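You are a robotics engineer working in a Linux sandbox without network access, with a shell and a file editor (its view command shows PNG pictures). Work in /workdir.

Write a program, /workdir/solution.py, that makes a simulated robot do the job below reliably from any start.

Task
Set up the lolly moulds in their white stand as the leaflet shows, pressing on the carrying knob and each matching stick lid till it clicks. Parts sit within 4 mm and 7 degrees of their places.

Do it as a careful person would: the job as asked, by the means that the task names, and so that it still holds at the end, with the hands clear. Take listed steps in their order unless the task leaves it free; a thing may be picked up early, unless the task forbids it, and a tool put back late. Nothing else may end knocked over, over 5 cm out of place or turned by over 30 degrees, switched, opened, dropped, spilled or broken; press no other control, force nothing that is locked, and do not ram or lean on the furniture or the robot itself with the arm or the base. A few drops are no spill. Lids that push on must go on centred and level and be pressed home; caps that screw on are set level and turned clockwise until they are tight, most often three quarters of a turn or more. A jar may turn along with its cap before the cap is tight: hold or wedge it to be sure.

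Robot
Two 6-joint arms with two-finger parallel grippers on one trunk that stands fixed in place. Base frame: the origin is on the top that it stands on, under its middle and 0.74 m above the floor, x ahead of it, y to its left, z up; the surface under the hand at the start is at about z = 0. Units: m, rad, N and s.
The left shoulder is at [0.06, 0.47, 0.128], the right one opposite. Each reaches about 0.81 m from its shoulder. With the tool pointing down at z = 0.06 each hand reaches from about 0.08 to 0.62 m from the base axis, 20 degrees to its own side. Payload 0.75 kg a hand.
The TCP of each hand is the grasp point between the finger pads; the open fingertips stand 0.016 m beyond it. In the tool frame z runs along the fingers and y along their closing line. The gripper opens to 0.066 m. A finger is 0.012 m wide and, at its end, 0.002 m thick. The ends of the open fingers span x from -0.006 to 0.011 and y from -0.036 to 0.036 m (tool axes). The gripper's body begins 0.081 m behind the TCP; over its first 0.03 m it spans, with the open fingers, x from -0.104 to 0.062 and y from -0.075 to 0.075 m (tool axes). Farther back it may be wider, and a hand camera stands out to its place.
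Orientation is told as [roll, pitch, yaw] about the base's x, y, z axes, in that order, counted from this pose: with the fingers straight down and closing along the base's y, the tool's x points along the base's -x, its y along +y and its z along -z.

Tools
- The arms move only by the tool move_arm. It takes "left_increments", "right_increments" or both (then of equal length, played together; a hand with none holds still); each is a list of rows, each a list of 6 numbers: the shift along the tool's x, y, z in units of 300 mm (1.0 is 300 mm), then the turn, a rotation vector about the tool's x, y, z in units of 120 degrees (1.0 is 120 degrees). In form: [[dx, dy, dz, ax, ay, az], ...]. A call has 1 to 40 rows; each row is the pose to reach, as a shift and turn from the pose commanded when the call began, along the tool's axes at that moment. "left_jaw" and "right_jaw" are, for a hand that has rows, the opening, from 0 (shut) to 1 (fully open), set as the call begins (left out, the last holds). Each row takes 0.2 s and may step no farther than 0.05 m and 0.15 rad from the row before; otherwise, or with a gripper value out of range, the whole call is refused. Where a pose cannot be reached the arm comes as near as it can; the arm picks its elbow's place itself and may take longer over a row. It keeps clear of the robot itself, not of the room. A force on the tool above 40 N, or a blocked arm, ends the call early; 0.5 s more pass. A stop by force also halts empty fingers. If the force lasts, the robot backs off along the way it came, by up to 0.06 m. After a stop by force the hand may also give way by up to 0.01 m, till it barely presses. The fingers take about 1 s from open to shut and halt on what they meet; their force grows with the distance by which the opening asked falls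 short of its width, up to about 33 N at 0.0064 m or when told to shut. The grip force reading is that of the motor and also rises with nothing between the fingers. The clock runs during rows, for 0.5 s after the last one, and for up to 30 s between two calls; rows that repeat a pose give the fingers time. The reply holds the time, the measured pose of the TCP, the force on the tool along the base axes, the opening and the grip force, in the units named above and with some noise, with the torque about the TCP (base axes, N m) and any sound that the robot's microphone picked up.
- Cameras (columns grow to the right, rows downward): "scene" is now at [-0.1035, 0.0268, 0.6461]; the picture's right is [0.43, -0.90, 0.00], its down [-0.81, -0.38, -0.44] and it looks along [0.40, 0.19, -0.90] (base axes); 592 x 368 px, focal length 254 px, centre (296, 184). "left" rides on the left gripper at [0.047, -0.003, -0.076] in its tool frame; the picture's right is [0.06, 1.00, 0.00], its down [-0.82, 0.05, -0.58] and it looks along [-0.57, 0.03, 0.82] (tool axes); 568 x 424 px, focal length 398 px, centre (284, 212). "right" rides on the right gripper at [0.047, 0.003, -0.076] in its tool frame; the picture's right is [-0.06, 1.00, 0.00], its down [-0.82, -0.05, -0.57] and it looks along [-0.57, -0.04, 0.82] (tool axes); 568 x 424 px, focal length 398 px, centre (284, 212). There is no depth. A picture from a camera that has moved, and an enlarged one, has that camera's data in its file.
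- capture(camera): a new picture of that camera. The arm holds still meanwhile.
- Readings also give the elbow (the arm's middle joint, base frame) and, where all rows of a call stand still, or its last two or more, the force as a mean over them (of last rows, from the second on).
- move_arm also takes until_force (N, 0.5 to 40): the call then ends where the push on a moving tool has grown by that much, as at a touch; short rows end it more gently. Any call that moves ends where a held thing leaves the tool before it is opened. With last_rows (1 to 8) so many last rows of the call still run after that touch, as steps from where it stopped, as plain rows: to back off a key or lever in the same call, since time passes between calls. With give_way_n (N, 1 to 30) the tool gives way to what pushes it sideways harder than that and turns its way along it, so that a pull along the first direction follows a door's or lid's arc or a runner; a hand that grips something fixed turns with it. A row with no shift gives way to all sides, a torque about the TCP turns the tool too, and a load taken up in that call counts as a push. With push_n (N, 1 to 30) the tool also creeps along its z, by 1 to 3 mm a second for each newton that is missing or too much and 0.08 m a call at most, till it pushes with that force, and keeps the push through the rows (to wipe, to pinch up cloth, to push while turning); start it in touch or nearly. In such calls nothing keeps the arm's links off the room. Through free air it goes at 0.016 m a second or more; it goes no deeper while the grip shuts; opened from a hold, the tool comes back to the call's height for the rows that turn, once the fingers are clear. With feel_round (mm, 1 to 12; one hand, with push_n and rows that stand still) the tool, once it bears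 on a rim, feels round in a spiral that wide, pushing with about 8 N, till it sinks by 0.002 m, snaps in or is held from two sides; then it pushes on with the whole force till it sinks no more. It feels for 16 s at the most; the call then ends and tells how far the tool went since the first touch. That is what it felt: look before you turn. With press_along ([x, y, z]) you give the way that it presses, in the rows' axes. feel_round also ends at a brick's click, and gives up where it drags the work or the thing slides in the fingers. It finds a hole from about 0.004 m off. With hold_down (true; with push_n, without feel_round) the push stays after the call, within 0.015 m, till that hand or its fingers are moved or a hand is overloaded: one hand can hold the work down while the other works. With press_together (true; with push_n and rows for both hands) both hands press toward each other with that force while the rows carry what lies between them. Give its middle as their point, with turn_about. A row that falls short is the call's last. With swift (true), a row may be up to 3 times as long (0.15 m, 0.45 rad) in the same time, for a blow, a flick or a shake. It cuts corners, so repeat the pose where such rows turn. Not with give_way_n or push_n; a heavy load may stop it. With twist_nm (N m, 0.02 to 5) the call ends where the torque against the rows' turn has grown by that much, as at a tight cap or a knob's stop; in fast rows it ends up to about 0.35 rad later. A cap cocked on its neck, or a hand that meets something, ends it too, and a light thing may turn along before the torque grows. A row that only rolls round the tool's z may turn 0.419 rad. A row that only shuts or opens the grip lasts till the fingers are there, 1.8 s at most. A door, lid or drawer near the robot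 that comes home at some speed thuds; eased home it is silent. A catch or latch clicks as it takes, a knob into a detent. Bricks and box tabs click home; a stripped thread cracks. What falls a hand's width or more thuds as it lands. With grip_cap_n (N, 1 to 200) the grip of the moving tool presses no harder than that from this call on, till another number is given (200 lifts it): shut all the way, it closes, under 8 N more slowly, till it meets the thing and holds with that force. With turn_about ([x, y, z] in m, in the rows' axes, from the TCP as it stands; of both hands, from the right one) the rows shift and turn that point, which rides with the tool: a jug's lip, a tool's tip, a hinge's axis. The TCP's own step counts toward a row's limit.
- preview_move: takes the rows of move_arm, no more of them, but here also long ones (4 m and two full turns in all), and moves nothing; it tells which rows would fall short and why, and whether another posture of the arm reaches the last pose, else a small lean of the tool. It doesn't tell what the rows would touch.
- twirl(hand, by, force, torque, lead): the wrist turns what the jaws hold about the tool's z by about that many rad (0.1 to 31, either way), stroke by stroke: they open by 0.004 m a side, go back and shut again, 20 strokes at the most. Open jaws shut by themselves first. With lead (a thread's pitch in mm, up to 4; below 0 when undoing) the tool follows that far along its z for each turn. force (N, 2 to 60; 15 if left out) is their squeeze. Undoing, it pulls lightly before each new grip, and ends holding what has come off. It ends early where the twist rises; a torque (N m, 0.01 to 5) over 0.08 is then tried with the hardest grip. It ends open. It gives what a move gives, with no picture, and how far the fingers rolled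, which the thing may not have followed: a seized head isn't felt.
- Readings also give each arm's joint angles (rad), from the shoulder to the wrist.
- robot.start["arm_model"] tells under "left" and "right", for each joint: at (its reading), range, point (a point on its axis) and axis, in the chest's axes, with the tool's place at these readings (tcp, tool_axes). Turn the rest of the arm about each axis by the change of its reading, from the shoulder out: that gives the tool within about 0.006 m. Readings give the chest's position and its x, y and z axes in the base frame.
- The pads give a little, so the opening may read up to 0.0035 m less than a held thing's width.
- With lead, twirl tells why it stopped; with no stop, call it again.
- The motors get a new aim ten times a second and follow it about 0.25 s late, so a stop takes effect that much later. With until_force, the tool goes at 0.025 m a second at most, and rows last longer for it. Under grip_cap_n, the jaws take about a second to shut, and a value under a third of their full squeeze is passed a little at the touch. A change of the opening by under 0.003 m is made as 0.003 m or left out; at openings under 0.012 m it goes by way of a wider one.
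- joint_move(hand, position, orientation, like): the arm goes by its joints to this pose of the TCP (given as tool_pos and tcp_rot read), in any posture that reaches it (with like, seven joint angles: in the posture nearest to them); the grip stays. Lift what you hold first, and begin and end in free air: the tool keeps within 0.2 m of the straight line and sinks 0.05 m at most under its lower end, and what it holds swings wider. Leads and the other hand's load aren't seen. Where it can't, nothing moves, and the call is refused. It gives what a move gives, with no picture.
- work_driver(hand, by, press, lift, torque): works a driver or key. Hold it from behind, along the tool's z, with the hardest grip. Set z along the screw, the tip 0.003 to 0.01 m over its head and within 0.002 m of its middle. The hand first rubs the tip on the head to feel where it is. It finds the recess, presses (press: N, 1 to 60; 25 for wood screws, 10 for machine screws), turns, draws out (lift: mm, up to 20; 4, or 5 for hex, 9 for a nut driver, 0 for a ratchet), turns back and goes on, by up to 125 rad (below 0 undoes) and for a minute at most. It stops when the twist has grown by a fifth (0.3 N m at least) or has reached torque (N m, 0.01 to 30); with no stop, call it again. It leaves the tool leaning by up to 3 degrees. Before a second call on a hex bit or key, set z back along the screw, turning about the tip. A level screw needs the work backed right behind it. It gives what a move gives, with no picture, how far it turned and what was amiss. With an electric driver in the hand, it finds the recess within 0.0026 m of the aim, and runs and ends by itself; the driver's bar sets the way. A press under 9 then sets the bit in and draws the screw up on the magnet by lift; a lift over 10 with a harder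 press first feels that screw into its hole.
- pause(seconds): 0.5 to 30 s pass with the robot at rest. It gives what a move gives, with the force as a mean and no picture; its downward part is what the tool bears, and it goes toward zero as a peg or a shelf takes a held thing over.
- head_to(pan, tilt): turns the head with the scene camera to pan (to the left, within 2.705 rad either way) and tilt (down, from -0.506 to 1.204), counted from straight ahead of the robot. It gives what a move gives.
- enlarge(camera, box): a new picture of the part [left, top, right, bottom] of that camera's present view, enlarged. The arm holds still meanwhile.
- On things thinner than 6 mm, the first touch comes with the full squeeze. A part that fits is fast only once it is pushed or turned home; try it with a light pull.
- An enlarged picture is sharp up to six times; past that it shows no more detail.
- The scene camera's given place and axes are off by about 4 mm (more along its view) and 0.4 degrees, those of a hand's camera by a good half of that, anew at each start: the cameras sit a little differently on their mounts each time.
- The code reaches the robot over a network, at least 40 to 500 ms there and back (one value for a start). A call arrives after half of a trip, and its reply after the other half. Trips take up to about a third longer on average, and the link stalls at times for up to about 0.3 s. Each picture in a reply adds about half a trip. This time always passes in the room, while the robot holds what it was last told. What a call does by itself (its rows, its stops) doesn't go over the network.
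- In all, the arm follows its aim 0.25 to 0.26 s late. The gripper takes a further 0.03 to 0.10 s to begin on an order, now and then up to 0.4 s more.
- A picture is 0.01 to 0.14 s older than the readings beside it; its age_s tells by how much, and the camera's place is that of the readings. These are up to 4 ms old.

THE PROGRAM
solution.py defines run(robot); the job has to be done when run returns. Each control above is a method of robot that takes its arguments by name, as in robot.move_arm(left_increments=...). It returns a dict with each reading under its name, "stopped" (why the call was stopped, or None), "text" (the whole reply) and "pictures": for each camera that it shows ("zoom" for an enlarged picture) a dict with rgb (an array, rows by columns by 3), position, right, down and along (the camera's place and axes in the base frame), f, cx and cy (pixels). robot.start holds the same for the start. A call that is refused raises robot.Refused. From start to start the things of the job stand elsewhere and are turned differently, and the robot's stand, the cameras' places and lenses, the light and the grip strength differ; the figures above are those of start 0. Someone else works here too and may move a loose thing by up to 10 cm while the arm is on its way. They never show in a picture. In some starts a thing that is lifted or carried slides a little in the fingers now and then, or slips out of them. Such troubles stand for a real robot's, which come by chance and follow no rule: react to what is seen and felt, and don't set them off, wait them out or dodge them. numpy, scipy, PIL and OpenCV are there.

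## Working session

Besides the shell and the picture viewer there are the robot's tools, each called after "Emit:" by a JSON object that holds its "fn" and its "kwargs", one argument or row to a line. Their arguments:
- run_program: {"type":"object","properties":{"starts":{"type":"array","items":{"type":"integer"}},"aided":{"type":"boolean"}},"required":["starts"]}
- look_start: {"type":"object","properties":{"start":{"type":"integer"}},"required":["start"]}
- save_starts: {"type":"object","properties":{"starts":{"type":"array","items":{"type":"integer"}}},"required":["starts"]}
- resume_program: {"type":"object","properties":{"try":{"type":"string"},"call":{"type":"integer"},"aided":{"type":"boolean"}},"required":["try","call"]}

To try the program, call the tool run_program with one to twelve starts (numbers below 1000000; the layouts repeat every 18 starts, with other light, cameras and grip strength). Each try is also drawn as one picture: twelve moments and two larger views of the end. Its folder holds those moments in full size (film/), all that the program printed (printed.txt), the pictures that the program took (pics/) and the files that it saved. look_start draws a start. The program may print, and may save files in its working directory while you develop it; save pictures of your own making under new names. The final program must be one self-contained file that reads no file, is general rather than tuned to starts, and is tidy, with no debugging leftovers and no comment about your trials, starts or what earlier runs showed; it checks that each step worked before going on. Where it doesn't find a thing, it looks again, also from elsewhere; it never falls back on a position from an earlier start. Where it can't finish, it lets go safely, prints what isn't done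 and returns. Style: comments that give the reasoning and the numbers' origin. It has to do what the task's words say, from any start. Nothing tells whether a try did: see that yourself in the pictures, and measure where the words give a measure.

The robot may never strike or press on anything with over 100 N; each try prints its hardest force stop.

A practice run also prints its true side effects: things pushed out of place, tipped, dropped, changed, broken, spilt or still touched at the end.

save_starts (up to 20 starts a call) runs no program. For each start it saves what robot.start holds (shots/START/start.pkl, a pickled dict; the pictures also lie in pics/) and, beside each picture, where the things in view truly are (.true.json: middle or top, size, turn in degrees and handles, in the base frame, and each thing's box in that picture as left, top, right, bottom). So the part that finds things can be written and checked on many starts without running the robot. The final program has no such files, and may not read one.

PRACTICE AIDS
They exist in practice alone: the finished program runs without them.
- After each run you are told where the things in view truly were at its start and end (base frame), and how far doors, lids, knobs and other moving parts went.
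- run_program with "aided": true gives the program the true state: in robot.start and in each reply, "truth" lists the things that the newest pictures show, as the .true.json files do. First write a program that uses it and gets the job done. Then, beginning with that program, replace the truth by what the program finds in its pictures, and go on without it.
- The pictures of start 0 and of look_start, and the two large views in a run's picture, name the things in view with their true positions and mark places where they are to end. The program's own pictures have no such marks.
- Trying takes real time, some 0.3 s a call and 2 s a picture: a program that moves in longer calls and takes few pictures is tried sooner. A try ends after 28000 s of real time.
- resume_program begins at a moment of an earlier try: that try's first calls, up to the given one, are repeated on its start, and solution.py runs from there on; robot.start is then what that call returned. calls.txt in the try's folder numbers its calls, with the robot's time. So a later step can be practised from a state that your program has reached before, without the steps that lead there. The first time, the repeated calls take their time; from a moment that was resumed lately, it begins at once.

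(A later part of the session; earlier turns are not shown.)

```bash
cd /workdir && cat src/p9_job.py | head -330
```

```text
# --------------------------------------------------------------------------------------
# The job
# --------------------------------------------------------------------------------------

# Tool places (x, y to the arm's own side, z, yaw) for the survey: higher than anything on the
# top, and turned different ways so that the joints' offsets can be told apart.
SURVEY = ((0.30, 0.32, 0.28, 0.0), (0.36, 0.11, 0.28, 1.0), (0.20, 0.15, 0.27, -1.2))
PARKED = (0.32, 0.45, 0.35, 0.0)
SEARCHED = [np.array([0.3, y, 0]) for y in (0.3, 0, -0.3)]  # from these the hands see the whole top
SQUEEZE = {mould_kind: 22, lid_kind: 200, knob_kind: 200}  # N; the moulds have thin walls

MOST_SETBACKS, MOST_CARRIES = 40, 5


def aloft(side, x, y, z, yaw):
    sign = 1 if side == "left" else -1
    outward = np.arctan2(sign * y - SHOULDER[side][1], x - SHOULDER[side][0])
    return solve_arm(side, pose(about_z(outward + sign * yaw) @ TOOL_DOWN, (x, sign * y, z)))


# height: how far above its seat a part meets the rim (stud, deck, mould). corner: of what goes
# in, in the part's axes. leans: across and along, enough to dip that corner by about 2 mm.
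# inset: how far from the sides it dips in; more for a lid, which hides its mould from the hand.
Entry = collections.namedtuple("Entry", "height corner leans inset")
ENTRY = {knob_kind: Entry(STUD_Z - DECK_Z, np.array([4.5, 4.5, 0]) * MM, (5 * DEG, 5 * DEG), 1.5 * MM),
         mould_kind: Entry(DECK_Z - FLOOR_Z, np.array([12, 24, 0]) * MM, (6 * DEG, 3 * DEG), 1.8 * MM),
         lid_kind: Entry(7 * MM, np.array([8, 20, -7]) * MM, (6.5 * DEG, 3 * DEG), 2.7 * MM)}


class Dip:
    """The openings leave less play than the joints can aim to. So a part comes in leaning, dips
    one corner in, moves sideways till that corner meets the sides, and only then goes down."""

    def __init__(self, arm, step, seat, signs):
        self.arm, self.part, self.spin, self.seat = arm, arm.part(), step.spin, seat
        self.height, corner, (across, along), _ = ENTRY[self.part.kind]
        self.corner, self.room = corner * (*signs, 1), corner[0] * across
        self.lean = shift(*self.corner) @ turn(Y, signs[0] * across) @ turn(X, -signs[1] * along) @ shift(*-self.corner)
        # The way from the middle of the opening to its sides. The knob has the hole, not the peg.
        self.way = np.array([*signs, 0]) * (-1 if self.part.kind is knob_kind else 1)

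    def rim(self):
        return self.seat.level(self.height + self.corner[2])[2, 3]

    def tip(self, middle=False):
        """The corner, or the middle of the part's lower end, in the tool's axes."""
        return carry(self.part.T @ inv(self.spin), self.corner * (Z if middle else 1))

    def pose(self, height, inset=0.0):
        """The tool pose that has the corner at a height over the rim."""
        return self.seat.level(self.height + height) @ shift(*-inset * self.way) @ self.lean @ self.spin @ inv(self.part.T)

    def poised(self, inset):
        """The tool pose from which the shoulder alone, in 6 mm, brings the corner to the rim."""
        q = solve_arm(self.arm.side, self.pose(0, inset))
        if q is None:
            raise Setback(f"the {self.arm.side} arm can't reach")
        q[1] += 6 * MM / self.arm.motions(self.tip())[2, 1]
        return chain(self.arm.side, q)[0]

    def sideways(self, distance):
        return self.arm.wrist_step(self.tip(), self.seat.level()[:3, :3] @ self.way * distance)

    def righted(self, depth):
        """The tool pose that has the part upright at a depth, its corner pushed on a little."""
        level = self.seat.level(self.height - depth)
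        x, y, _ = carry(inv(level) @ self.arm.pose(), self.tip()) - self.corner + 1.5 * MM * self.way
        return level @ shift(x, y, 0) @ self.spin @ inv(self.part.T)

    def cost(self):
        """Leaning may strain the arm or bring it near a neighbour, and a wrist that isn't
        upright may lift the corner out again as it moves it sideways."""
        arm = self.arm
        q = solve_arm(arm.side, self.pose(-4 * MM))
        if q is None or np.abs(q - arm.q).max() > 1:
            return np.inf
        rise = arm.motions(self.tip())[2] @ self.sideways(4.5 * MM)
        return (3 * strain(q) + 5 * (reach(arm.side, self.pose(6 * MM)) is None) + max(rise, -rise / 4) / (0.5 * MM)
                + tightness(arm_clearance(arm.world, arm.side, q, arm.gap, (self.part,))))


class Stuck(Exception):
    """The job can't be finished."""


class Job:
    def __init__(self, robot):
        self.robot, self.world, self.arms = robot, World(robot.start), {}
        self.mat, self.tones = mat_tone(robot.start["pictures"]["scene"]), {}
        for side in SHOULDER:
            self.arms[side] = Arm(robot, self.world, side, self.arms)
        self.steps, self.carries, self.carried = [], 0, np.zeros(3)

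    # ---- looking ----

    def view_of(self, name, picture):
        view = View(picture, name, self.mat, self.tones.get(name))
        view.live, self.tones[name] = True, view.tone
        if name in self.arms:
            view.read = solve_arm(name, view.T @ inv(self.world.mounts[name]))
            view.gap = self.arms[name].gap
        return view

    def hand_view(self, side):
        return self.view_of(side, self.robot.capture(camera=side)["pictures"][side])

    def enlarged(self, box):
        return self.robot.enlarge(camera="scene", box=[int(edge) for edge in box])["pictures"]["zoom"]

    def panorama(self):
        """The head's whole view, pieced together from its enlarged quarters."""
        h, w = np.array(self.robot.start["pictures"]["scene"]["rgb"].shape[:2]) // 2
        tiles = [[self.enlarged((left, top, left + w, top + h)) for left in (0, w)] for top in (0, h)]
        rgb = np.vstack([np.hstack([tile["rgb"] for tile in tiles_]) for tiles_ in tiles])
        return self.view_of("scene", {**tiles[0][0], "rgb": rgb})

    def close_up(self, point):
        """The head's view of a point, enlarged five times."""
        plain = self.robot.start["pictures"]["scene"]
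        size = np.array(plain["rgb"].shape[1::-1])
        local = carry(inv(self.world.cameras["scene"].pose()), point)
        middle = (plain["cx"], plain["cy"]) + plain["f"] * local[:2] / local[2]
        corner = np.clip(middle - size / 10, 0, size - size // 5).astype(int)
        return self.view_of("scene", self.enlarged(np.r_[corner, corner + size // 5]))

    def look(self, view):
        """Measures all known things in the view, and forgets the loose ones that have gone."""
        world = self.world
        fits = world.observe(view, world.known())
        for thing in world.known():
            if thing not in fits and thing.carrier is None and world.refutes(view, thing):
                world.put(thing, None)
        return fits

    def confirm(self, arm, thing):
        """Makes sure that a thing is still where the hand is about to go."""
        def seen(fits):
            return any(other is thing or other.carrier is thing for other in fits)

        if not seen(self.look(self.hand_view(arm.side))):
            if not (thing.placed() and seen(self.look(self.close_up(thing.middle())))):
                if thing.carrier is None:
                    self.world.put(thing, None)
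                raise Setback(f"the {thing} isn't where it was")

    def views_of(self, point, distance):
        """Views of a point, one after another: the head's, then the hands' from several sides."""
        self.park()
        yield self.close_up(point)
        for side in sorted(self.arms, key=lambda side: np.linalg.norm(point - SHOULDER[side])):
            for yaw in (0, 1.5, -1.5):
                q = next(vantages(self.world, side, point, distance, yaw), None)
                if q is not None:
                    self.arms[side].travel(q)
                    yield self.hand_view(side)
            self.park(side)

    def lost(self):
        return [thing for thing in self.world.things if thing.T is None]

    def scan(self, view):
        self.look(view)
        self.world.search(view, rare=True)
        self.world.relief.carve(view, self.world.known())

    def find_lost(self):
        """Looks for what is lost: by the head, with the hands out of its way, then by the hands'
        cameras, first where it was and then all over the top."""
        self.scan(self.panorama())
        if self.lost():
            self.park()
            self.scan(self.panorama())
        for thing in self.lost():
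            places = [] if thing.former is None else [thing.former[:3, 3] * (1, 1, 0)]
            views = (view for place in places + SEARCHED for view in self.views_of(place, 0.33))
            while thing.T is None and (view := next(views, None)):
                self.scan(view)

    def park(self, *sides):
        for side in sides or self.arms:
            goal = aloft(side, *PARKED)
            if np.abs(self.arms[side].q - goal).max() > 0.15:
                self.arms[side].travel(goal)

    def survey(self):
        world = self.world
        for side, arm in self.arms.items():
            # Nothing is known yet, so the hands first rise over everything.
            outward = unit((arm.pose()[:3, 3] - SHOULDER[side])[:2])
            x, y = SHOULDER[side][:2] + 0.3 * outward
            arm.follow([aloft(side, x, abs(y), 0.3, 0), aloft(side, *PARKED)])
        self.robot.head_to(pan=0.12, tilt=1.0)
        views = [self.panorama()]
        world.cameras["scene"].T = views[0].T
        for side, arm in self.arms.items():
            for place in SURVEY:
                arm.follow([aloft(side, *place)])
                views.append(self.hand_view(side))
            arm.follow([aloft(side, *PARKED)])
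        reads = {side: arm.tool.read for side, arm in self.arms.items()}
        for view in views:
            view.live = False
        world.search(views[0])
        world.calibrate(views)
        for view in views[1:]:
            world.search(view, views)
        world.enter(views[0])
        world.relief.leaflets, world.relief.walls = find_leaflets(views[0], world.known()), find_walls(views[0])
        for view in views:
            world.enter(view)
            world.relief.carve(view, world.known())
        for side, arm in self.arms.items():
            arm.tool.read = reads[side]

    # ---- handling ----

    def close_in(self, arm, part, G):
        """Brings the open fingers round the part, to G in its axes, looking again on the way."""
        arm.escape = arm.pose()
        arm.slide(back(part.pose() @ G, 0.033))
        self.look(self.hand_view(arm.side))
        if not part.placed():
            raise Setback(f"the {part} has gone")
        arm.settle(back(part.pose() @ G, 0.031), within=1.2 * MM)
        arm.slide(part.pose() @ G, pace=SLOW)
        arm.settle(part.pose() @ G, within=1.5 * MM)

    def shut(self, arm, part, grip):
        arm.grip = grip
        arm.jaws(0, grip_cap_n=SQUEEZE[part.kind])
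        if not arm.grips():
            raise Setback(f"the fingers shut to {arm.gap / MM:.0f} mm on the {part}")

    def close_on(self, arm, part, grip, G):
        """Shuts the fingers, which stand at G in the part's axes, and books the part as held."""
        self.shut(arm, part, grip)
        # The pads centre the part and turn its faces square to them.
        held = inv(arm.pose()) @ part.pose() @ G
        held = pose(turn(np.cross(held[:3, 1], Y))[:3, :3] @ held[:3, :3], held[:3, 3] * (1, 0, 1)) @ inv(grip.G)
        L = lever(held[:3, 3])
        doubt = variance((1.5 * MM, 0.3 * MM, 1.5 * MM), (1 * DEG, 2.5 * DEG, 1.5 * DEG))
        self.world.put(part, arm.pose() @ held, arm.tool, L @ doubt @ L.T)

    def check_hold(self, arm, watcher=None):
        """Measures the held part from its own hand and, if there is one, from the watching hand
        or head. True if it has slid far between the pads."""
        part = arm.part()
        if not arm.grips():
            raise Setback(f"the {part} has slipped from the {arm.side} hand")
        views, shares = [], []
        for name in (arm.side, watcher or "scene"):
            if watcher or min(shares, default=0) < 0.65:
                views.append(self.close_up(part.middle()) if name == "scene" else self.hand_view(name))
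                shares.append(self.look(views[-1]).get(part, Fit(None)).share)
        return min(shares) < 0.65 and self.world.regain(views, part)

    def let_go(self, arm):
        arm.escape = back(arm.pose(), 0.06)
        arm.jaws(arm.grip.gap(14 * MM))
        arm.grip = None
        arm.slide(arm.escape)
        arm.escape = None

    def pick(self, part, step):
        arm, planned = self.arms[step.side], part.pose()
        self.park(OTHER[step.side])
        arm.travel(reach(arm.side, back(planned @ step.G, step.far)), step.gap)
        part.failed.append((step.side, step.grip))  # till it has worked
        self.confirm(arm, part)
        distance, angle = apart(planned @ step.G, part.pose() @ step.G)
        if distance > 8 * MM or angle > 8 * DEG and part.kind is not knob_kind:
            raise Setback(f"the {part} has been moved")
        self.close_in(arm, part, step.G)
        self.close_on(arm, part, step.grip, step.G)
        moved = arm.pose() @ inv(planned @ step.G)
        arm.slide(*[moved @ T for T in step.out], free=False)
        arm.escape = None
        self.check_hold(arm)
        part.failed.pop()

    def take_over(self, part, step):
        taker, giver = self.arms[step.side], self.arms[OTHER[step.side]]
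        self.park(taker.side)
        giver.travel(reach(giver.side, step.place @ inv(part.T)))
        if self.check_hold(giver):
            raise Setback(f"the {part} has slid")
        taker.travel(solve_arm(taker.side, back(part.pose() @ step.turned.G, HAND_BACK)), step.grip.gap())
        if self.check_hold(giver, taker.side):
            raise Setback(f"the {part} has slid")
        self.close_in(taker, part, step.turned.G)
        self.close_on(taker, part, step.grip, step.turned.G)
        taker.escape, giver.escape = None, back(giver.pose(), HAND_BACK)
        giver.jaws(giver.grip.gap())
        giver.grip = None
        giver.slide(giver.escape)
        giver.escape = None
        self.check_hold(taker, giver.side)

    def lay(self, arm):
        """Lays the held part on a free spot."""
        part = arm.part()
        T = laying(self.world, part, arm.side)
        if T is None:
            raise Stuck(f"no room to lay the {part} down")
        self.park(OTHER[arm.side])
        arm.travel(reach(arm.side, back(T, LOOK_BACKS[1])))
        arm.escape = arm.pose()
        arm.slide(T, pace=SLOW, free=False)
        self.world.put(part, None)  # it may topple or roll, so it is sought afresh
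        part.failed = []
        self.let_go(arm)

    def look_closely(self, arm):
        """Measures the held part and the stand together, from the hand and from the head."""
        self.check_hold(arm, "scene")
        if not self.world.stand.placed():
            raise Setback("the stand has gone")

    def unsettle(self, part, seat):
        """After a push the stand may have slid, a mould tipped and the part swung between the pads."""
        world = self.world
        world.loosen(world.stand, variance((2 * MM, 2 * MM, 0), (0, 0, 1 * DEG)))
        world.loosen(part, part.play() / 25)
        if seat.below:
            world.loosen(seat.base(), seat.base().play() / 4)

    def enter(self, arm, step, seat):
        """Gets the lower end of the hovering part into its opening."""
```

```bash
cd /workdir && cat src/p9_job.py | tail -n +331
```

```text
        world, part = self.world, arm.part()
        entry, depth = ENTRY[part.kind].height, min(0.57 * ENTRY[part.kind].height, 7 * MM)
        dips = sorted((Dip(arm, step, seat, signs) for signs in itertools.product((1, -1), repeat=2)), key=Dip.cost)
        # If the aim is off to one side, the opposite corner has the best chance next.
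        dips[1:] = sorted((dip for dip in dips[1:] if dip.cost() < dips[0].cost() + 3), key=lambda dip: dip.way @ dips[0].way)
        for inset, dip in zip(ENTRY[part.kind].inset * np.array([1, 1, 1.3, 1.3, 0.7]), itertools.cycle(dips)):
            arm.slide(dip.poised(inset), pace=SLOW)
            self.look_closely(arm)
            arm.settle(dip.poised(inset), dip.tip(), unit(arm.motions(dip.tip())[:3, 1]), within=0.7 * MM)
            arm.sink(dip.tip(), dip.rim(), dip.room, lag=2 * MM)
            arm.nudge(dip.sideways(inset + 4.5 * MM))
            entered = arm.sink(dip.tip(), dip.rim(), depth, lag=3 * MM)
            if not entered:  # it may be in, but wedged by its lean
                arm.slide(dip.righted(depth + 0.5 * MM), pace=SLOW / 2, free=False)
                entered = arm.sink(dip.tip(middle=True), dip.rim(), 3.5 * MM, lag=4 * MM)
            self.unsettle(part, seat)
            self.look_closely(arm)
            if entered and seat.height(part) < entry - min(0.1 * entry, 2 * MM):
                return
            # Lifted clear and upright, it lets a mould that it has tipped drop back.
            arm.slide(dip.pose(6 * MM), seat.level(entry + 20 * MM) @ step.spin @ inv(part.T), pace=SLOW, free=False)
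            self.unsettle(part, seat)
            self.look_closely(arm)
        raise Setback(f"the {part} doesn't find its opening")

    def put(self, part, step, seat):
        arm, world = self.arms[step.side], self.world

        def above(height):
            """The tool pose that holds the part upright over its seat."""
            return seat.level(height) @ step.spin @ inv(part.T)

        self.park(OTHER[step.side])
        hover = solve_arm(arm.side, above(HOVER[part.kind]))
        arm.travel(None if hover is None else raised(arm.side, hover))
        self.confirm(arm, world.stand)
        arm.travel(solve_arm(arm.side, above(HOVER[part.kind])))
        self.look_closely(arm)
        arm.escape, arm.clicked = above(HOVER[part.kind]), False
        arm.settle(above(HOVER[part.kind]), part.T[:3, 3], Z, within=2.5 * MM)
        if part.kind is lid_kind:  # the stick goes in upright
            arm.slide(above(0.03), pace=SLOW)
        try:
            self.enter(arm, step, seat)
            # From here on the opening guides the part.
            arm.slide(above(step.short + (part.kind is mould_kind) * 1.5 * MM), pace=SLOW, free=False)
            if part.kind is not mould_kind:
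                arm.press(above(0), part.T[:3, 3])
        except Setback:
            if not arm.clicked:  # a part that has clicked is home, whatever came after
                raise
        self.unsettle(part, seat)
        if part.kind is not mould_kind:
            arm.relax()
            if not arm.clicked:
                raise Setback(f"the {part} doesn't click")
        else:
            self.look_closely(arm)
            if seat.height(part) > step.short + 15 * MM:
                raise Setback(f"the {part} is stuck in its slot")
        world.put(part, seat.pose() @ step.spin, seat.base(), variance(0.5 * MM, 0.7 * DEG))
        world.loosen(part, part.play() / 16)
        seat.part = part
        self.let_go(arm)
        if part not in self.look(self.hand_view(arm.side)):
            self.inspect([seat])

    def inspect(self, seats):
        """Looks at filled seats, from more sides as long as a part isn't made out there, and
        books a seat as open again if no view shows its part and two show that it is missing."""
        world, doubts = self.world, {seat: 0 for seat in seats}
        for view in self.views_of(np.mean([seat.part.middle() for seat in seats], axis=0), 0.24):
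            fits = self.look(view)
            if not world.stand.placed():
                raise Setback("the stand has gone")
            for seat in list(doubts):
                shown, own, _, _ = world.support(view, seat.part, seat.part.pose())
                doubts[seat] += shown > 0.25 and own < 0.35 * shown
                if seat.part in fits:
                    del doubts[seat]
            if not doubts:
                return
        for seat in doubts:
            if doubts[seat] > 1 and not any(thing.carrier is seat.part for thing in world.things):
                world.put(seat.part, None)
                seat.part = None

    def carry_stand(self, step):
        arm, stand, knob = self.arms[step.side], self.world.stand, self.world.knob
        self.carries += 1
        self.park(OTHER[step.side])
        arm.travel(reach(arm.side, back(knob.pose() @ step.G, LOOK_BACKS[1])), step.gap)
        self.confirm(arm, stand)
        self.close_in(arm, knob, step.G)
        self.shut(arm, knob, step.grip)
        T, arm.escape = arm.pose(), None
        try:
            arm.slide(shift(0, 0, 8 * MM) @ T, shift(*step.move + (0, 0, 8 * MM)) @ T, shift(*step.move) @ T,
                      pace=SLOW, free=False)
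        finally:
            moved = (arm.pose() - T)[:3, 3] * (1, 1, 0)
            stand.T, self.carried = shift(*moved) @ stand.T, self.carried + moved
            self.world.loosen(stand, stand.play())
            self.let_go(arm)
        self.confirm(arm, stand)

    # ---- deciding ----

    def open_seats(self):
        return [seat for seats in self.steps for seat in seats if seat.part is None]

    def make_room(self, worth, wanted=()):
        """Carries the stand aside if that gains enough; True if it did."""
        if self.world.knob.seated() and self.carries < MOST_CARRIES:
            for gain, move in better_places(self.world, self.open_seats(), wanted)[:25]:
                if gain > worth and (step := carrying(self.world, move)):
                    self.carry_stand(step)
                    return True
        return False

    def take(self, seats):
        """Picks up a part for one of the seats or, if none can go in yet, clears the way."""
        world = self.world
        if self.make_room(1.5):
            return
        loose, wanted, awkward = [thing for thing in world.known() if thing.loose()], [], []
        for seat in seats:
            parts = [part for part in loose if seat.suits(part)]
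            seat.endings = endings_for(world, parts[0], seat.pose()) if parts else {}
            if not any(seat.endings.values()):
                wanted += [world.stand] * bool(parts)
                continue
            wanted += parts
            plans = [(sum(step.cost for step in steps), steps, part) for part in parts
                     if (steps := plan(world, part, seat.pose(), seat.endings))]
            for _, steps, part in sorted(plans, key=lambda option: option[0]):
                if steps[-1].action == "put":
                    return self.pick(part, steps[0])
                awkward.append((part, steps[0]))
        if not wanted:
            seats[0].searches += 1
            raise (Setback if seats[0].searches < 3 else Stuck)(f"no {seats[0]} is to be seen")
        if awkward:
            return self.pick(*awkward[0])
        if self.make_room(-1.0, wanted):
            return
        distances = {thing: min(other.shape.distance(carry(inv(other.pose()), thing.kind.skin)).min() for other in wanted)
                     for thing in loose if thing not in wanted}
        for thing in sorted(distances, key=distances.get):
            if distances[thing] < 0.08 and (steps := plan(world, thing, None, {})):
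                self.pick(thing, steps[0])
                return self.lay(self.arms[steps[0].side])
        # What is in the way may be no more than ground that hasn't been seen well.
        for view in self.views_of(wanted[0].middle(), 0.3):
            self.scan(view)
        seats[0].searches += 1
        raise (Setback if seats[0].searches < 3 else Stuck)(f"the hands find no way to the {wanted[0]}")

    def pass_on(self, arm, seats):
        """Takes the held part one step nearer to its seat."""
        part = arm.part()
        seat = next((seat for seat in seats if seat.suits(part)), None)
        if seat is None or seat.tries >= 3:  # a new grip may do what this one couldn't
            if seat:
                seat.tries = 0
            return self.lay(arm)
        held = arm.side, Grip(inv(part.T), arm.grip.width, arm.grip.cost, arm.grip.final)
        step = plan(self.world, part, seat.pose(), seat.endings, held)[1]
        if step.action == "put":
            seat.tries += 1
            self.put(part, step, seat)
        elif step.action == "take":
            self.take_over(part, step)
        else:
            self.lay(arm)

    def recover(self):
        """Finds out what the hands still hold, and draws them back the way they came."""
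        for arm in self.arms.values():
            if arm.part():
                arm.jaws(0)
                if not arm.grips():
                    self.world.put(arm.part(), None)
            if arm.grip and not arm.part():
                arm.jaws(max(arm.grip.gap(14 * MM), min(arm.gap + 8 * MM, FULL_GAP)))
                arm.grip = None
        for arm in sorted(self.arms.values(), key=lambda arm: arm.part() is not None):
            escape, arm.escape = arm.escape, None
            if escape is not None:
                arm.slide(escape, free=False)
            if arm.part():
                self.check_hold(arm)

    def put_stand_back(self):
        """Undoes as much of the carrying as a hand can in one go; True if there was any to undo."""
        if np.linalg.norm(self.carried) > 0.025 and self.carries < 2 * MOST_CARRIES:
            for share in (1.0, 0.8, 0.6, 0.4):
                if step := carrying(self.world, -share * self.carried):
                    self.carry_stand(step)
                    return True
        return False

    def advance(self):
        """Takes the next step. True when all is done and has been seen to be."""
        holding = [arm for arm in self.arms.values() if arm.part()]
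        if not holding or not self.world.stand.placed():
            self.find_lost()
        if not self.world.stand.placed():
            raise Setback("the stand isn't to be seen")
        self.steps = self.steps or leaflet_steps(self.world.stand)
        seats = next(filter(None, ([seat for seat in seats if seat.part is None] for seats in self.steps)), [])
        if holding:
            self.pass_on(holding[0], seats)
        elif seats:
            self.take(seats)
        elif not self.put_stand_back():
            self.inspect(sum(self.steps, []))
            self.park()
            return not self.open_seats()
        return False

    def work(self):
        self.survey()
        setbacks, upset, done = 0, False, False
        while not done:
            try:
                if upset:
                    self.recover()
                upset = False
                done = self.advance()
            except Setback as why:
                setbacks, upset = setbacks + 1, True
                if setbacks > MOST_SETBACKS:
                    raise Stuck(why) from why

    def give_up(self, why):
        """Puts down what the hands hold, takes them clear and tells what is left."""
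        for arm in self.arms.values():
            with contextlib.suppress(Setback, Stuck):
                self.recover()
                if arm.part():
                    self.lay(arm)
            with contextlib.suppress(Setback):
                if not arm.part() and self.world.relief.walls:
                    self.park(arm.side)
        left = ", ".join(map(str, self.open_seats())) if self.steps else "all parts"
        print(f"Not finished, because {why}. Not in place: {left or 'no part'}.")


def run(robot):
    job = Job(robot)
    try:
        job.work()
        print("The knob, the six moulds and their lids are in place.")
    except (Stuck, Setback) as why:
        job.give_up(why)
```

```bash
cd /workdir && cat src/p5_world.py
```

```text
# --------------------------------------------------------------------------------------
# Searching a picture for a part by its silhouette
# --------------------------------------------------------------------------------------

PITCH = 2 * MM  # the size of a pixel, at the part, in which silhouettes are compared


def covered(view, things, corner=(0, 0), size=None, scale=1.0):
    size = view.size if size is None else size
    mask = np.zeros((int(size[1]), int(size[0])), np.uint8)
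    for thing in things:
        mask |= view.silhouette(thing.shape, thing.pose(), corner, size, scale)
    return mask


def grown(mask, pixels):
    return cv2.dilate(mask, np.ones((2 * pixels + 1,) * 2, np.uint8))


def surroundings(mask):
    """The band from 2 to 12 mm outside a silhouette."""
    return grown(mask, 6) - grown(mask, 1)


Support = collections.namedtuple("Support", "shown own mat around")


class Patch:
    """The picture round a point, at PITCH, as a map of where a colour speaks for a part (+1)
    and where the bare mat speaks against it (-1). What is covered or unseen says nothing."""

    def __init__(self, view, colour, point, radius, covers):
        self.view, self.point = view, point
        self.scale = view.depth(point) / view.f / PITCH
        self.half = int(radius / PITCH)
        self.uv = view.project(point)
        self.corner = self.uv - self.half / self.scale
        self.size = (2 * self.half, 2 * self.half)
        grid = self.corner + (np.dstack(np.meshgrid(*[np.arange(2 * self.half)] * 2)) + 0.5) / self.scale
        own, mat = (sample(view.colour(name), grid) for name in (colour, "mat"))
        alike, unlike = (covered(view, [thing for thing in covers if (thing.colour == colour) == same],
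                                 self.corner, self.size, self.scale) > 0 for same in (True, False))
        self.open = ((grid > 0) & (grid < view.size)).all(2) & ~alike & ~(unlike & (own < 0.5))
        self.own, self.mat = own * self.open, mat * self.open
        self.vote = 1.3 * self.own - 0.7 * self.mat - 0.3 * self.open.astype(np.float32)

    def support(self, shape, T):
        """The parts of the silhouette that show at all, that have the colour, and that are mat,
        and the part of its surroundings that has the colour too."""
        mask = self.view.silhouette(shape, T, self.corner, self.size, self.scale)
        return Support(*(layer[where].sum() / max(where.sum(), 1) for layer, where in (
            (self.open, mask > 0), (self.own, mask > 0), (self.mat, mask > 0), (self.own, surroundings(mask) > 0))))

    def slide(self, shape, T):
        """The best place, on its level, for the shape turned as in T: score and pose."""
        mask = self.view.silhouette(shape, T, self.corner, self.size, self.scale)
        if not mask.any():
            return 0.0, T
        rim = surroundings(mask)
        x, y, w, h = cv2.boundingRect(rim | mask)
        inner, rim = (layer[y:y + h, x:x + w] / np.float32(max(layer.sum(), 1)) for layer in (mask, rim))
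        # Where the colour runs on past the outline, the silhouette is only part of something.
        score = cv2.matchTemplate(self.vote, inner, cv2.TM_CCORR) - cv2.matchTemplate(self.own, rim, cv2.TM_CCORR)
        _, best, _, at = cv2.minMaxLoc(score)
        moved = self.view.on_level(self.uv + (np.array(at) - (x, y)) / self.scale, self.point[2])
        return best, shift(*(moved - self.point)) @ T


def candidates(view, shape, rests, colour, covers):
    """Rest poses whose silhouettes suit the picture, as (score, pose), best first. Silhouettes
    change with the line of sight, so they are drawn anew for each cell that shows the colour."""
    cell = 0.06
    free = view.colour(colour) * (1 - grown(covered(view, [t for t in covers if t.colour == colour]), 2))
    rows, columns = np.nonzero(cv2.erode(free, np.ones((2, 2), np.uint8)) > 0.5)
    points = view.on_level(np.c_[columns, rows] + 0.5, 0.03)
    points = points[on_table(points)]
    cells, which = np.unique(np.round(points[:, :2] / cell), axis=0, return_inverse=True)
    found = []
    for k in range(len(cells)):
        inside = points[which.ravel() == k]
        if len(inside) * (view.depth(inside[0]) / view.f) ** 2 < (14 * MM) ** 2:
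            continue
        patch = Patch(view, colour, inside.mean(0), shape.radius + 0.045, covers)
        if patch.mat.mean() < 0.1 or patch.own.sum() < 0.2 * (shape.radius / PITCH) ** 2:
            continue  # a wall or a leaflet, or too little of the colour
        trials = []
        for rest in rests:
            patch.point = view.on_level(patch.uv, carry(rest, shape.middle)[2])
            trials.append(patch.slide(shape, shift(*patch.point[:2], 0) @ rest))
        trials.sort(key=lambda trial: -trial[0])
        found += [(score, T) for score, T in trials[:8] if score > 0.25]
    distinct = []
    for score, T in sorted(found, key=lambda trial: -trial[0]):
        if all(d > 0.012 or a > 25 * DEG for d, a in (apart(T, other) for _, other in distinct)):
            distinct.append((score, T))
    return distinct


# --------------------------------------------------------------------------------------
# The world: one Kalman filter over the joints' offsets, the cameras' mounts and the parts
# --------------------------------------------------------------------------------------

UNKNOWNS = 6 * 24  # two arms, three cameras, four fingers, the holder and fourteen parts


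def lever(arm):
    """Takes a shift and turn at one point to those at a point that lies 'arm' from it."""
    return np.block([[np.eye(3), np.cross(arm, np.eye(3))], [np.zeros((3, 3)), np.eye(3)]])


def variance(place, angle, axes=np.eye(3)):
    """The covariance for these standard deviations (m, rad) along the given axes."""
    both = np.kron(np.eye(2), axes)
    return both @ np.diag(np.r_[np.broadcast_to(place, 3), np.broadcast_to(angle, 3)] ** 2) @ both.T


class Body:
    """Anything whose pose T, in the axes of its carrier, the filter estimates."""

    def __init__(self, world, T=LEVEL, carrier=None):
        self.rows = slice(6 * len(world.bodies), 6 * len(world.bodies) + 6)
        self.T, self.carrier = T, carrier
        world.bodies.append(self)

    def pose(self):
        return self.T if self.carrier is None else self.carrier.pose() @ self.T

    def slope(self, point):
        """How each unknown shifts and turns the body, taken at a point that rides on it."""
        J, axes = np.zeros((6, UNKNOWNS)), np.eye(3)
        if self.carrier is not None:
            J, axes = self.carrier.slope(point), self.carrier.pose()[:3, :3]
        J[:, self.rows] = lever(point - self.pose()[:3, 3]) @ np.kron(np.eye(2), axes)
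        return J

    def correct(self, step):
        self.T = nudged(self.T, step)


class Tool(Body):
    """The true tool: the joints stand where they read, plus offsets that stay all but constant."""

    def __init__(self, world, side):
        super().__init__(world)
        self.side, self.read, self.offset = side, np.zeros(6), np.zeros(6)

    def pose(self):
        return chain(self.side, self.read + self.offset)[0]

    def slope(self, point):
        J = np.zeros((6, UNKNOWNS))
        J[:, self.rows] = lever(point - self.pose()[:3, 3]) @ jacobian(self.side, self.read + self.offset)
        return J

    def correct(self, step):
        self.offset = self.offset + step


class Thing(Body):
    """A part of the set, or a finger. T is None while its place isn't known."""

    def __init__(self, world, kind, colour, T=None, carrier=None):
        super().__init__(world, T, carrier)
        self.kind, self.shape, self.colour = kind, kind.shape, colour
        self.former = None  # its last known pose
        self.failed = []    # the (side, grip) of picks that went wrong

    def __str__(self):
        return f"{self.colour} {self.kind.name}"

    def middle(self):
        return carry(self.pose(), self.shape.middle)

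    def placed(self):
        return self.T is not None and (not self.seated() or self.carrier.placed())

    def seated(self):
        return isinstance(self.carrier, Thing)

    def loose(self):
        return self.carrier is None and self.kind not in (stand_kind, holder_kind)

    def correct(self, step):
        if self.T is not None:
            super().correct(step)

    def play(self):
        """How far it may have been shifted unnoticed, in its carrier's axes."""
        if self.kind.name == "finger":
            return np.zeros((6, 6))
        if self.seated() and self.kind is mould_kind:  # it can tip about the deck
            L = lever((FLOOR_Z - DECK_Z) * Z)
            return L @ variance(0.7 * MM, (4 * DEG, 5 * DEG, 1.5 * DEG)) @ L.T
        if self.seated():
            return variance(1 * MM, 2 * DEG)
        if self.carrier is not None:  # it can slide between the pads and swing about them
            L = lever(self.T[:3, 3])
            return L @ variance((4 * MM, 1 * MM, 4 * MM), (3 * DEG, 7 * DEG, 5 * DEG)) @ L.T
        rise, tilt = self.kind.slack
        return variance((5 * MM, 5 * MM, rise), (tilt, tilt, 6 * DEG))


class Limb:
    """A hand or forearm, as something that hides things from the other cameras."""

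    colour = "black"

    def __init__(self, shape, T):
        self.shape, self.T = shape, T

    def pose(self):
        return self.T

    def middle(self):
        return carry(self.T, self.shape.middle)


def on_table(points):
    """The part of the top that the arms reach."""
    return (points[..., 0] > -0.06) & (points[..., 0] < 0.72) & (np.abs(points[..., 1]) < 0.68)


class World:
    def __init__(self, start):
        self.bodies, self.P = [], np.zeros((UNKNOWNS, UNKNOWNS))
        self.relief = Relief()
        self.tools, self.cameras, self.fingers, self.mounts = {}, {"scene": Body(self)}, {}, {}
        for side in SHOULDER:
            tool = self.tools[side] = Tool(self, side)
            self.mounts[side] = inv(read_pose(start, side)) @ camera_pose(start["pictures"][side])
            self.cameras[side] = Body(self, self.mounts[side], tool)
            self.fingers[side] = {s: Thing(self, Kind("finger", FINGERS[s]), "black", LEVEL, tool)
                                  for s in (1, -1)}
        self.stand, self.knob = Thing(self, stand_kind, "white"), Thing(self, knob_kind, "white")
        self.holder = Thing(self, holder_kind, "wood")
        self.things = [self.stand, self.holder, self.knob] + [
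            Thing(self, kind, colour) for kind in (mould_kind, lid_kind)
            for colour in ("teal", "yellow", "pink") for _ in range(2)]

    def doubt_all(self):
        """The errors that the robot's data give for its joints and cameras."""
        self.P[:] = 0
        for name, camera in self.cameras.items():
            size = 1.0 if name == "scene" else 0.6
            self.loosen(camera, size ** 2 * variance((4 * MM, 4 * MM, 6 * MM), 0.4 * DEG, camera.T[:3, :3]))
        for tool in self.tools.values():
            self.loosen(tool, np.diag(np.array([1, 1.5, 1.5, 2.5, 2.5, 3]) * DEG) ** 2)
        for thing in self.known():
            self.loosen(thing, thing.play() + variance((0.05, 0.05, 0), 0))

    def loosen(self, body, covariance):
        self.P[body.rows, body.rows] += covariance

    def drift(self, side):
        """The offsets differ by about 0.05 degrees from posture to posture."""
        self.loosen(self.tools[side], np.eye(6) * (0.05 * DEG) ** 2)

    def put(self, thing, T, carrier=None, covariance=None):
        """Starts a thing's estimate afresh at T (base frame; None if it is lost)."""
        thing.former = thing.pose() if thing.placed() else thing.former
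        thing.T, thing.carrier = T if carrier is None else inv(carrier.pose()) @ T, carrier
        self.P[thing.rows] = self.P[:, thing.rows] = 0
        self.loosen(thing, thing.play() if covariance is None else covariance)

    def known(self):
        return [thing for thing in self.things if thing.placed()]

    def enter(self, view):
        """Puts the arm of a hand's camera where it stood for this view, and the view where it truly was."""
        if view.name in self.tools:
            self.tools[view.name].read = view.read
            self.set_gap(view.name, view.gap)
        view.T = self.cameras[view.name].pose()

    def set_gap(self, side, gap):
        for s, finger in self.fingers[side].items():
            finger.T = shift(0, s * gap / 2, 0)

    def covers(self, view, thing=None, point=None):
        """What may hide the thing at the point (or anything) in this view."""
        others = self.known()
        for side, tool in self.tools.items():
            if side == view.name:
                others += self.fingers[side].values()
            elif view.live:
                q = tool.read + tool.offset
                T, points, _ = chain(side, q)
                others += [Limb(hand_shape(round(2 * self.fingers[side][1].T[1, 3], 3)), T),
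                           Limb(FOREARM_SHAPE, pose(about_z(q[0]) @ about_y(q[1] + q[2]), points[2]))]
        if thing is None:
            return others
        way, reach = unit(point - view.eye), thing.shape.radius + 0.01
        return [other for other in others if other is not thing
                and np.linalg.norm(np.cross(other.middle() - view.eye, way)) < other.shape.radius + reach]

    def support(self, view, thing, T):
        """As Patch.support, for the thing at T."""
        middle = carry(T, thing.shape.middle)
        if view.depth(middle) < 0.03:
            return Support(0, 0, 0, 0)
        covers = [other for other in self.covers(view, thing, middle)
                  if other.colour != thing.colour or view.depth(other.middle()) < view.depth(middle) + 0.02]
        return Patch(view, thing.colour, middle, 1.4 * thing.shape.radius, covers).support(thing.shape, T)

    def sight(self, view, thing):
        """Measures a known thing in a view and corrects everything by it. Gives the fit, or
        None if too little of the thing was found there."""
        T, middle = thing.pose(), thing.middle()
        if not view.shows(middle, -60):
            return None
        H = thing.slope(T[:3, 3]) - self.cameras[view.name].slope(T[:3, 3])
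        # Even a perfect fit errs by a third of a pixel, and by what the shape leaves out. In
        # the thing's apparent size, that is an error of depth.
        sideways, ray = 0.15 * MM + 0.3 * view.depth(middle) / view.f, middle - view.eye
        floor = variance(sideways, sideways / thing.shape.radius)
        floor[:3, :3] += np.outer(ray, ray) * (2 * sideways / thing.shape.radius) ** 2
        tight = H @ self.P @ H.T + floor
        # Only its own hand's camera sees a held part well enough to say alone that it has slid.
        afar = isinstance(thing.carrier, Tool) and thing.carrier.side != view.name
        loose = tight + H[:, thing.rows] @ thing.play() @ H[:, thing.rows].T * (not afar)
        covers = self.covers(view, thing, middle)
        start, across = T, view.T[:3, :2]
        doubt = np.sqrt(np.trace(across.T @ tight[:3, :3] @ across))
        if doubt > 5 * MM and thing.carrier is None and (view.live or view.name in self.tools):
            patch = Patch(view, thing.colour, middle, thing.shape.radius + 0.015 + 2.5 * doubt, covers)
            start = patch.slide(thing.shape, T)[1]
        found = fit(view, thing.shape, start, thing.colour, np.linalg.inv(loose), covers, about=T)
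        shown, own, mat, _ = self.support(view, thing, found.T)
        if found.seen < 0.04 or found.share < 0.45 or mat > 0.2 * shown or own < 0.4 * shown:
            return None

        # The fit was free to follow a thing that had shifted. If it agrees with the filter
        # (chi-square with six degrees of freedom), the thing is taken to have stayed.
        evidence = (np.linalg.inv(loose) + found.info) @ between(T, found.T)
        after = {stayed: np.linalg.inv(np.linalg.inv(S) + found.info)
                 for stayed, S in ((True, tight), (False, loose))}
        stayed = bool(evidence @ (after[False] - after[True]) @ evidence < 30)
        if not stayed:
            # It may also have strayed to a neighbour's edges, so a shift has to explain clearly more.
            held = fit(view, thing.shape, T, thing.colour, np.linalg.inv(tight), covers)
            if held.share > found.share - 0.12:
                found, stayed = held, True
                evidence = (np.linalg.inv(tight) + found.info) @ between(T, found.T)
                after[True] = np.linalg.inv(np.linalg.inv(tight) + found.info)
            else:
                self.loosen(thing, thing.play())
        before = tight if stayed else loose
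        gain = self.P @ H.T @ np.linalg.inv(before)
        step = gain @ after[stayed] @ evidence
        self.P -= gain @ (before - after[stayed]) @ gain.T
        for body in self.bodies:
            body.correct(step[body.rows])
        view.T = self.cameras[view.name].pose()
        found.stayed = stayed
        return found

    def observe(self, view, things):
        """Sights the things, those first that show best, and gives the fits by thing."""
        self.enter(view)
        order = sorted(things, key=lambda thing: (thing.seated(), np.linalg.norm(
            view.project(thing.middle()) - view.size * (0.5, 0.3)) / thing.shape.radius))
        fits = {thing: self.sight(view, thing) for thing in order}
        return {thing: found for thing, found in fits.items() if found}

    def refutes(self, view, thing):
        """Does the view show the bare mat where the thing should be?"""
        shown, own, mat, _ = self.support(view, thing, thing.pose())
        return mat > 0.12 and mat > 0.35 * shown and mat > own

    def regain(self, views, thing):
        """Seeks a held part that has slid or swung between the pads, in views from different
        sides, since glare or a finger can mislead in any one. True if it has moved."""
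        tool, votes, covers = thing.carrier.pose(), {}, {}
        for view in views:
            self.enter(view)
            covers[view] = self.covers(view, thing, thing.middle())
            patch = Patch(view, thing.colour, thing.middle(), thing.shape.radius + 0.035, covers[view])
            votes[patch] = 2 * patch.own - patch.open

        def agreement(T):
            """The area (m2) of the silhouettes that has the part's colour, less that which hasn't."""
            return sum((vote * patch.view.silhouette(thing.shape, T, patch.corner, patch.size, patch.scale)).sum()
                       for patch, vote in votes.items()) * PITCH ** 2

        def fitted(T):
            fits = []
            for view in views:
                fits.append(fit(view, thing.shape, T, thing.colour, prior + sum(f.info for f in fits), covers[view]))
                T = fits[-1].T
            share = np.average([f.share for f in fits], weights=[0.01 + f.seen / max(f.share, 0.1) for f in fits])
            return share + agreement(T) / area, share, T

        trials = [tool @ shift(x, 0, z) @ turn(Y, swing * DEG) @ thing.T @ turn(Z, roll * DEG)
                  for x, z in box((-8, 0, 8), (-14, -7, 0, 7, 14), [0])[:, :2] * MM for swing in range(-48, 49, 8)
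                  for roll in ((0, -24, 24) if thing.kind is lid_kind else (0,))]
        trials.sort(key=agreement)
        area, axes = max(agreement(trials[-1]), (15 * MM) ** 2), np.kron(np.eye(2), tool[:3, :3])
        prior = np.linalg.inv(axes @ thing.play() @ axes.T + variance(1 * MM, 1 * DEG))
        present, *fits = [fitted(T) for T in [thing.pose()] + trials[-6:]]
        score, share, T = max(fits, key=lambda found: found[0])
        _, share, T = present if score < present[0] + 0.1 else (score, share, T)
        distance, angle = apart(T, thing.pose())
        if share < 0.55 or distance < 3 * MM and angle < 5 * DEG:
            return False
        self.put(thing, T, thing.carrier)
        for view in views:
            self.observe(view, [thing])
        return True

    def search(self, view, others=(), rare=False):
        """Looks in a view for the things whose places aren't known. The other views must
        not refute a find; that rules out the pictures of parts on the leaflet."""
        self.enter(view)
        for (kind, colour), alike in itertools.groupby(self.things, lambda t: (t.kind, t.colour)):
            lost = [thing for thing in alike if thing.T is None]
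            if not lost:
                continue
            finds, thing, prior = [], lost[0], np.linalg.inv(lost[0].play())
            rests = kind.rests + (kind.rare_rests if rare else [])
            for _, T in candidates(view, kind.shape, rests, colour, self.covers(view))[:10]:
                if thing is self.stand and thing.former is not None and T[:3, 0] @ thing.former[:3, 0] < 0:
                    T = T @ turn(Z, np.pi)
                thing.T = T  # for the moment, so that what it carries counts as cover
                found = fit(view, kind.shape, T, colour, prior, self.covers(view, thing, thing.middle()))
                shown, own, mat, around = self.support(view, thing, found.T)
                thing.T = None
                if (found.share > 0.55 and shown > 0.4 and own > 0.6 * shown and mat < 0.12 * shown
                        and around < (0.18 if kind is knob_kind else 0.4)):
                    finds.append(found)
            for found in sorted(finds, key=lambda f: -f.share * f.seen):
                if lost and self.plausible(lost[0], found.T, view, others):
                    self.put(lost.pop(0), found.T)

    def plausible(self, thing, T, view, others):
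        inner = carry(T, np.array([corners.mean(0) for corners in thing.shape.corners]))
        if any(other.shape.distance(carry(inv(other.pose()), inner)).min() < 1 * MM
               for other in self.known() if other is not self.holder):
            return False
        if any(LEAFLET.blocks(carry(inv(L), view.eye), carry(inv(L), inner)).all() for L in self.relief.leaflets):
            return False
        against = False
        for other in others:
            self.enter(other)
            shown, own, mat, _ = self.support(other, thing, T)
            against |= mat > 0.15 and mat > 0.4 * shown
        self.enter(view)
        return not against

    def calibrate(self, views):
        """The filter is linearised where it stands, at first some degrees off, so the survey
        is gone through twice."""
        for _ in range(2):
            self.doubt_all()
            for view in views:
                if view.name in self.tools:
                    self.drift(view.name)
                    self.observe(view, self.fingers[view.name].values())
                self.observe(view, self.known())
```

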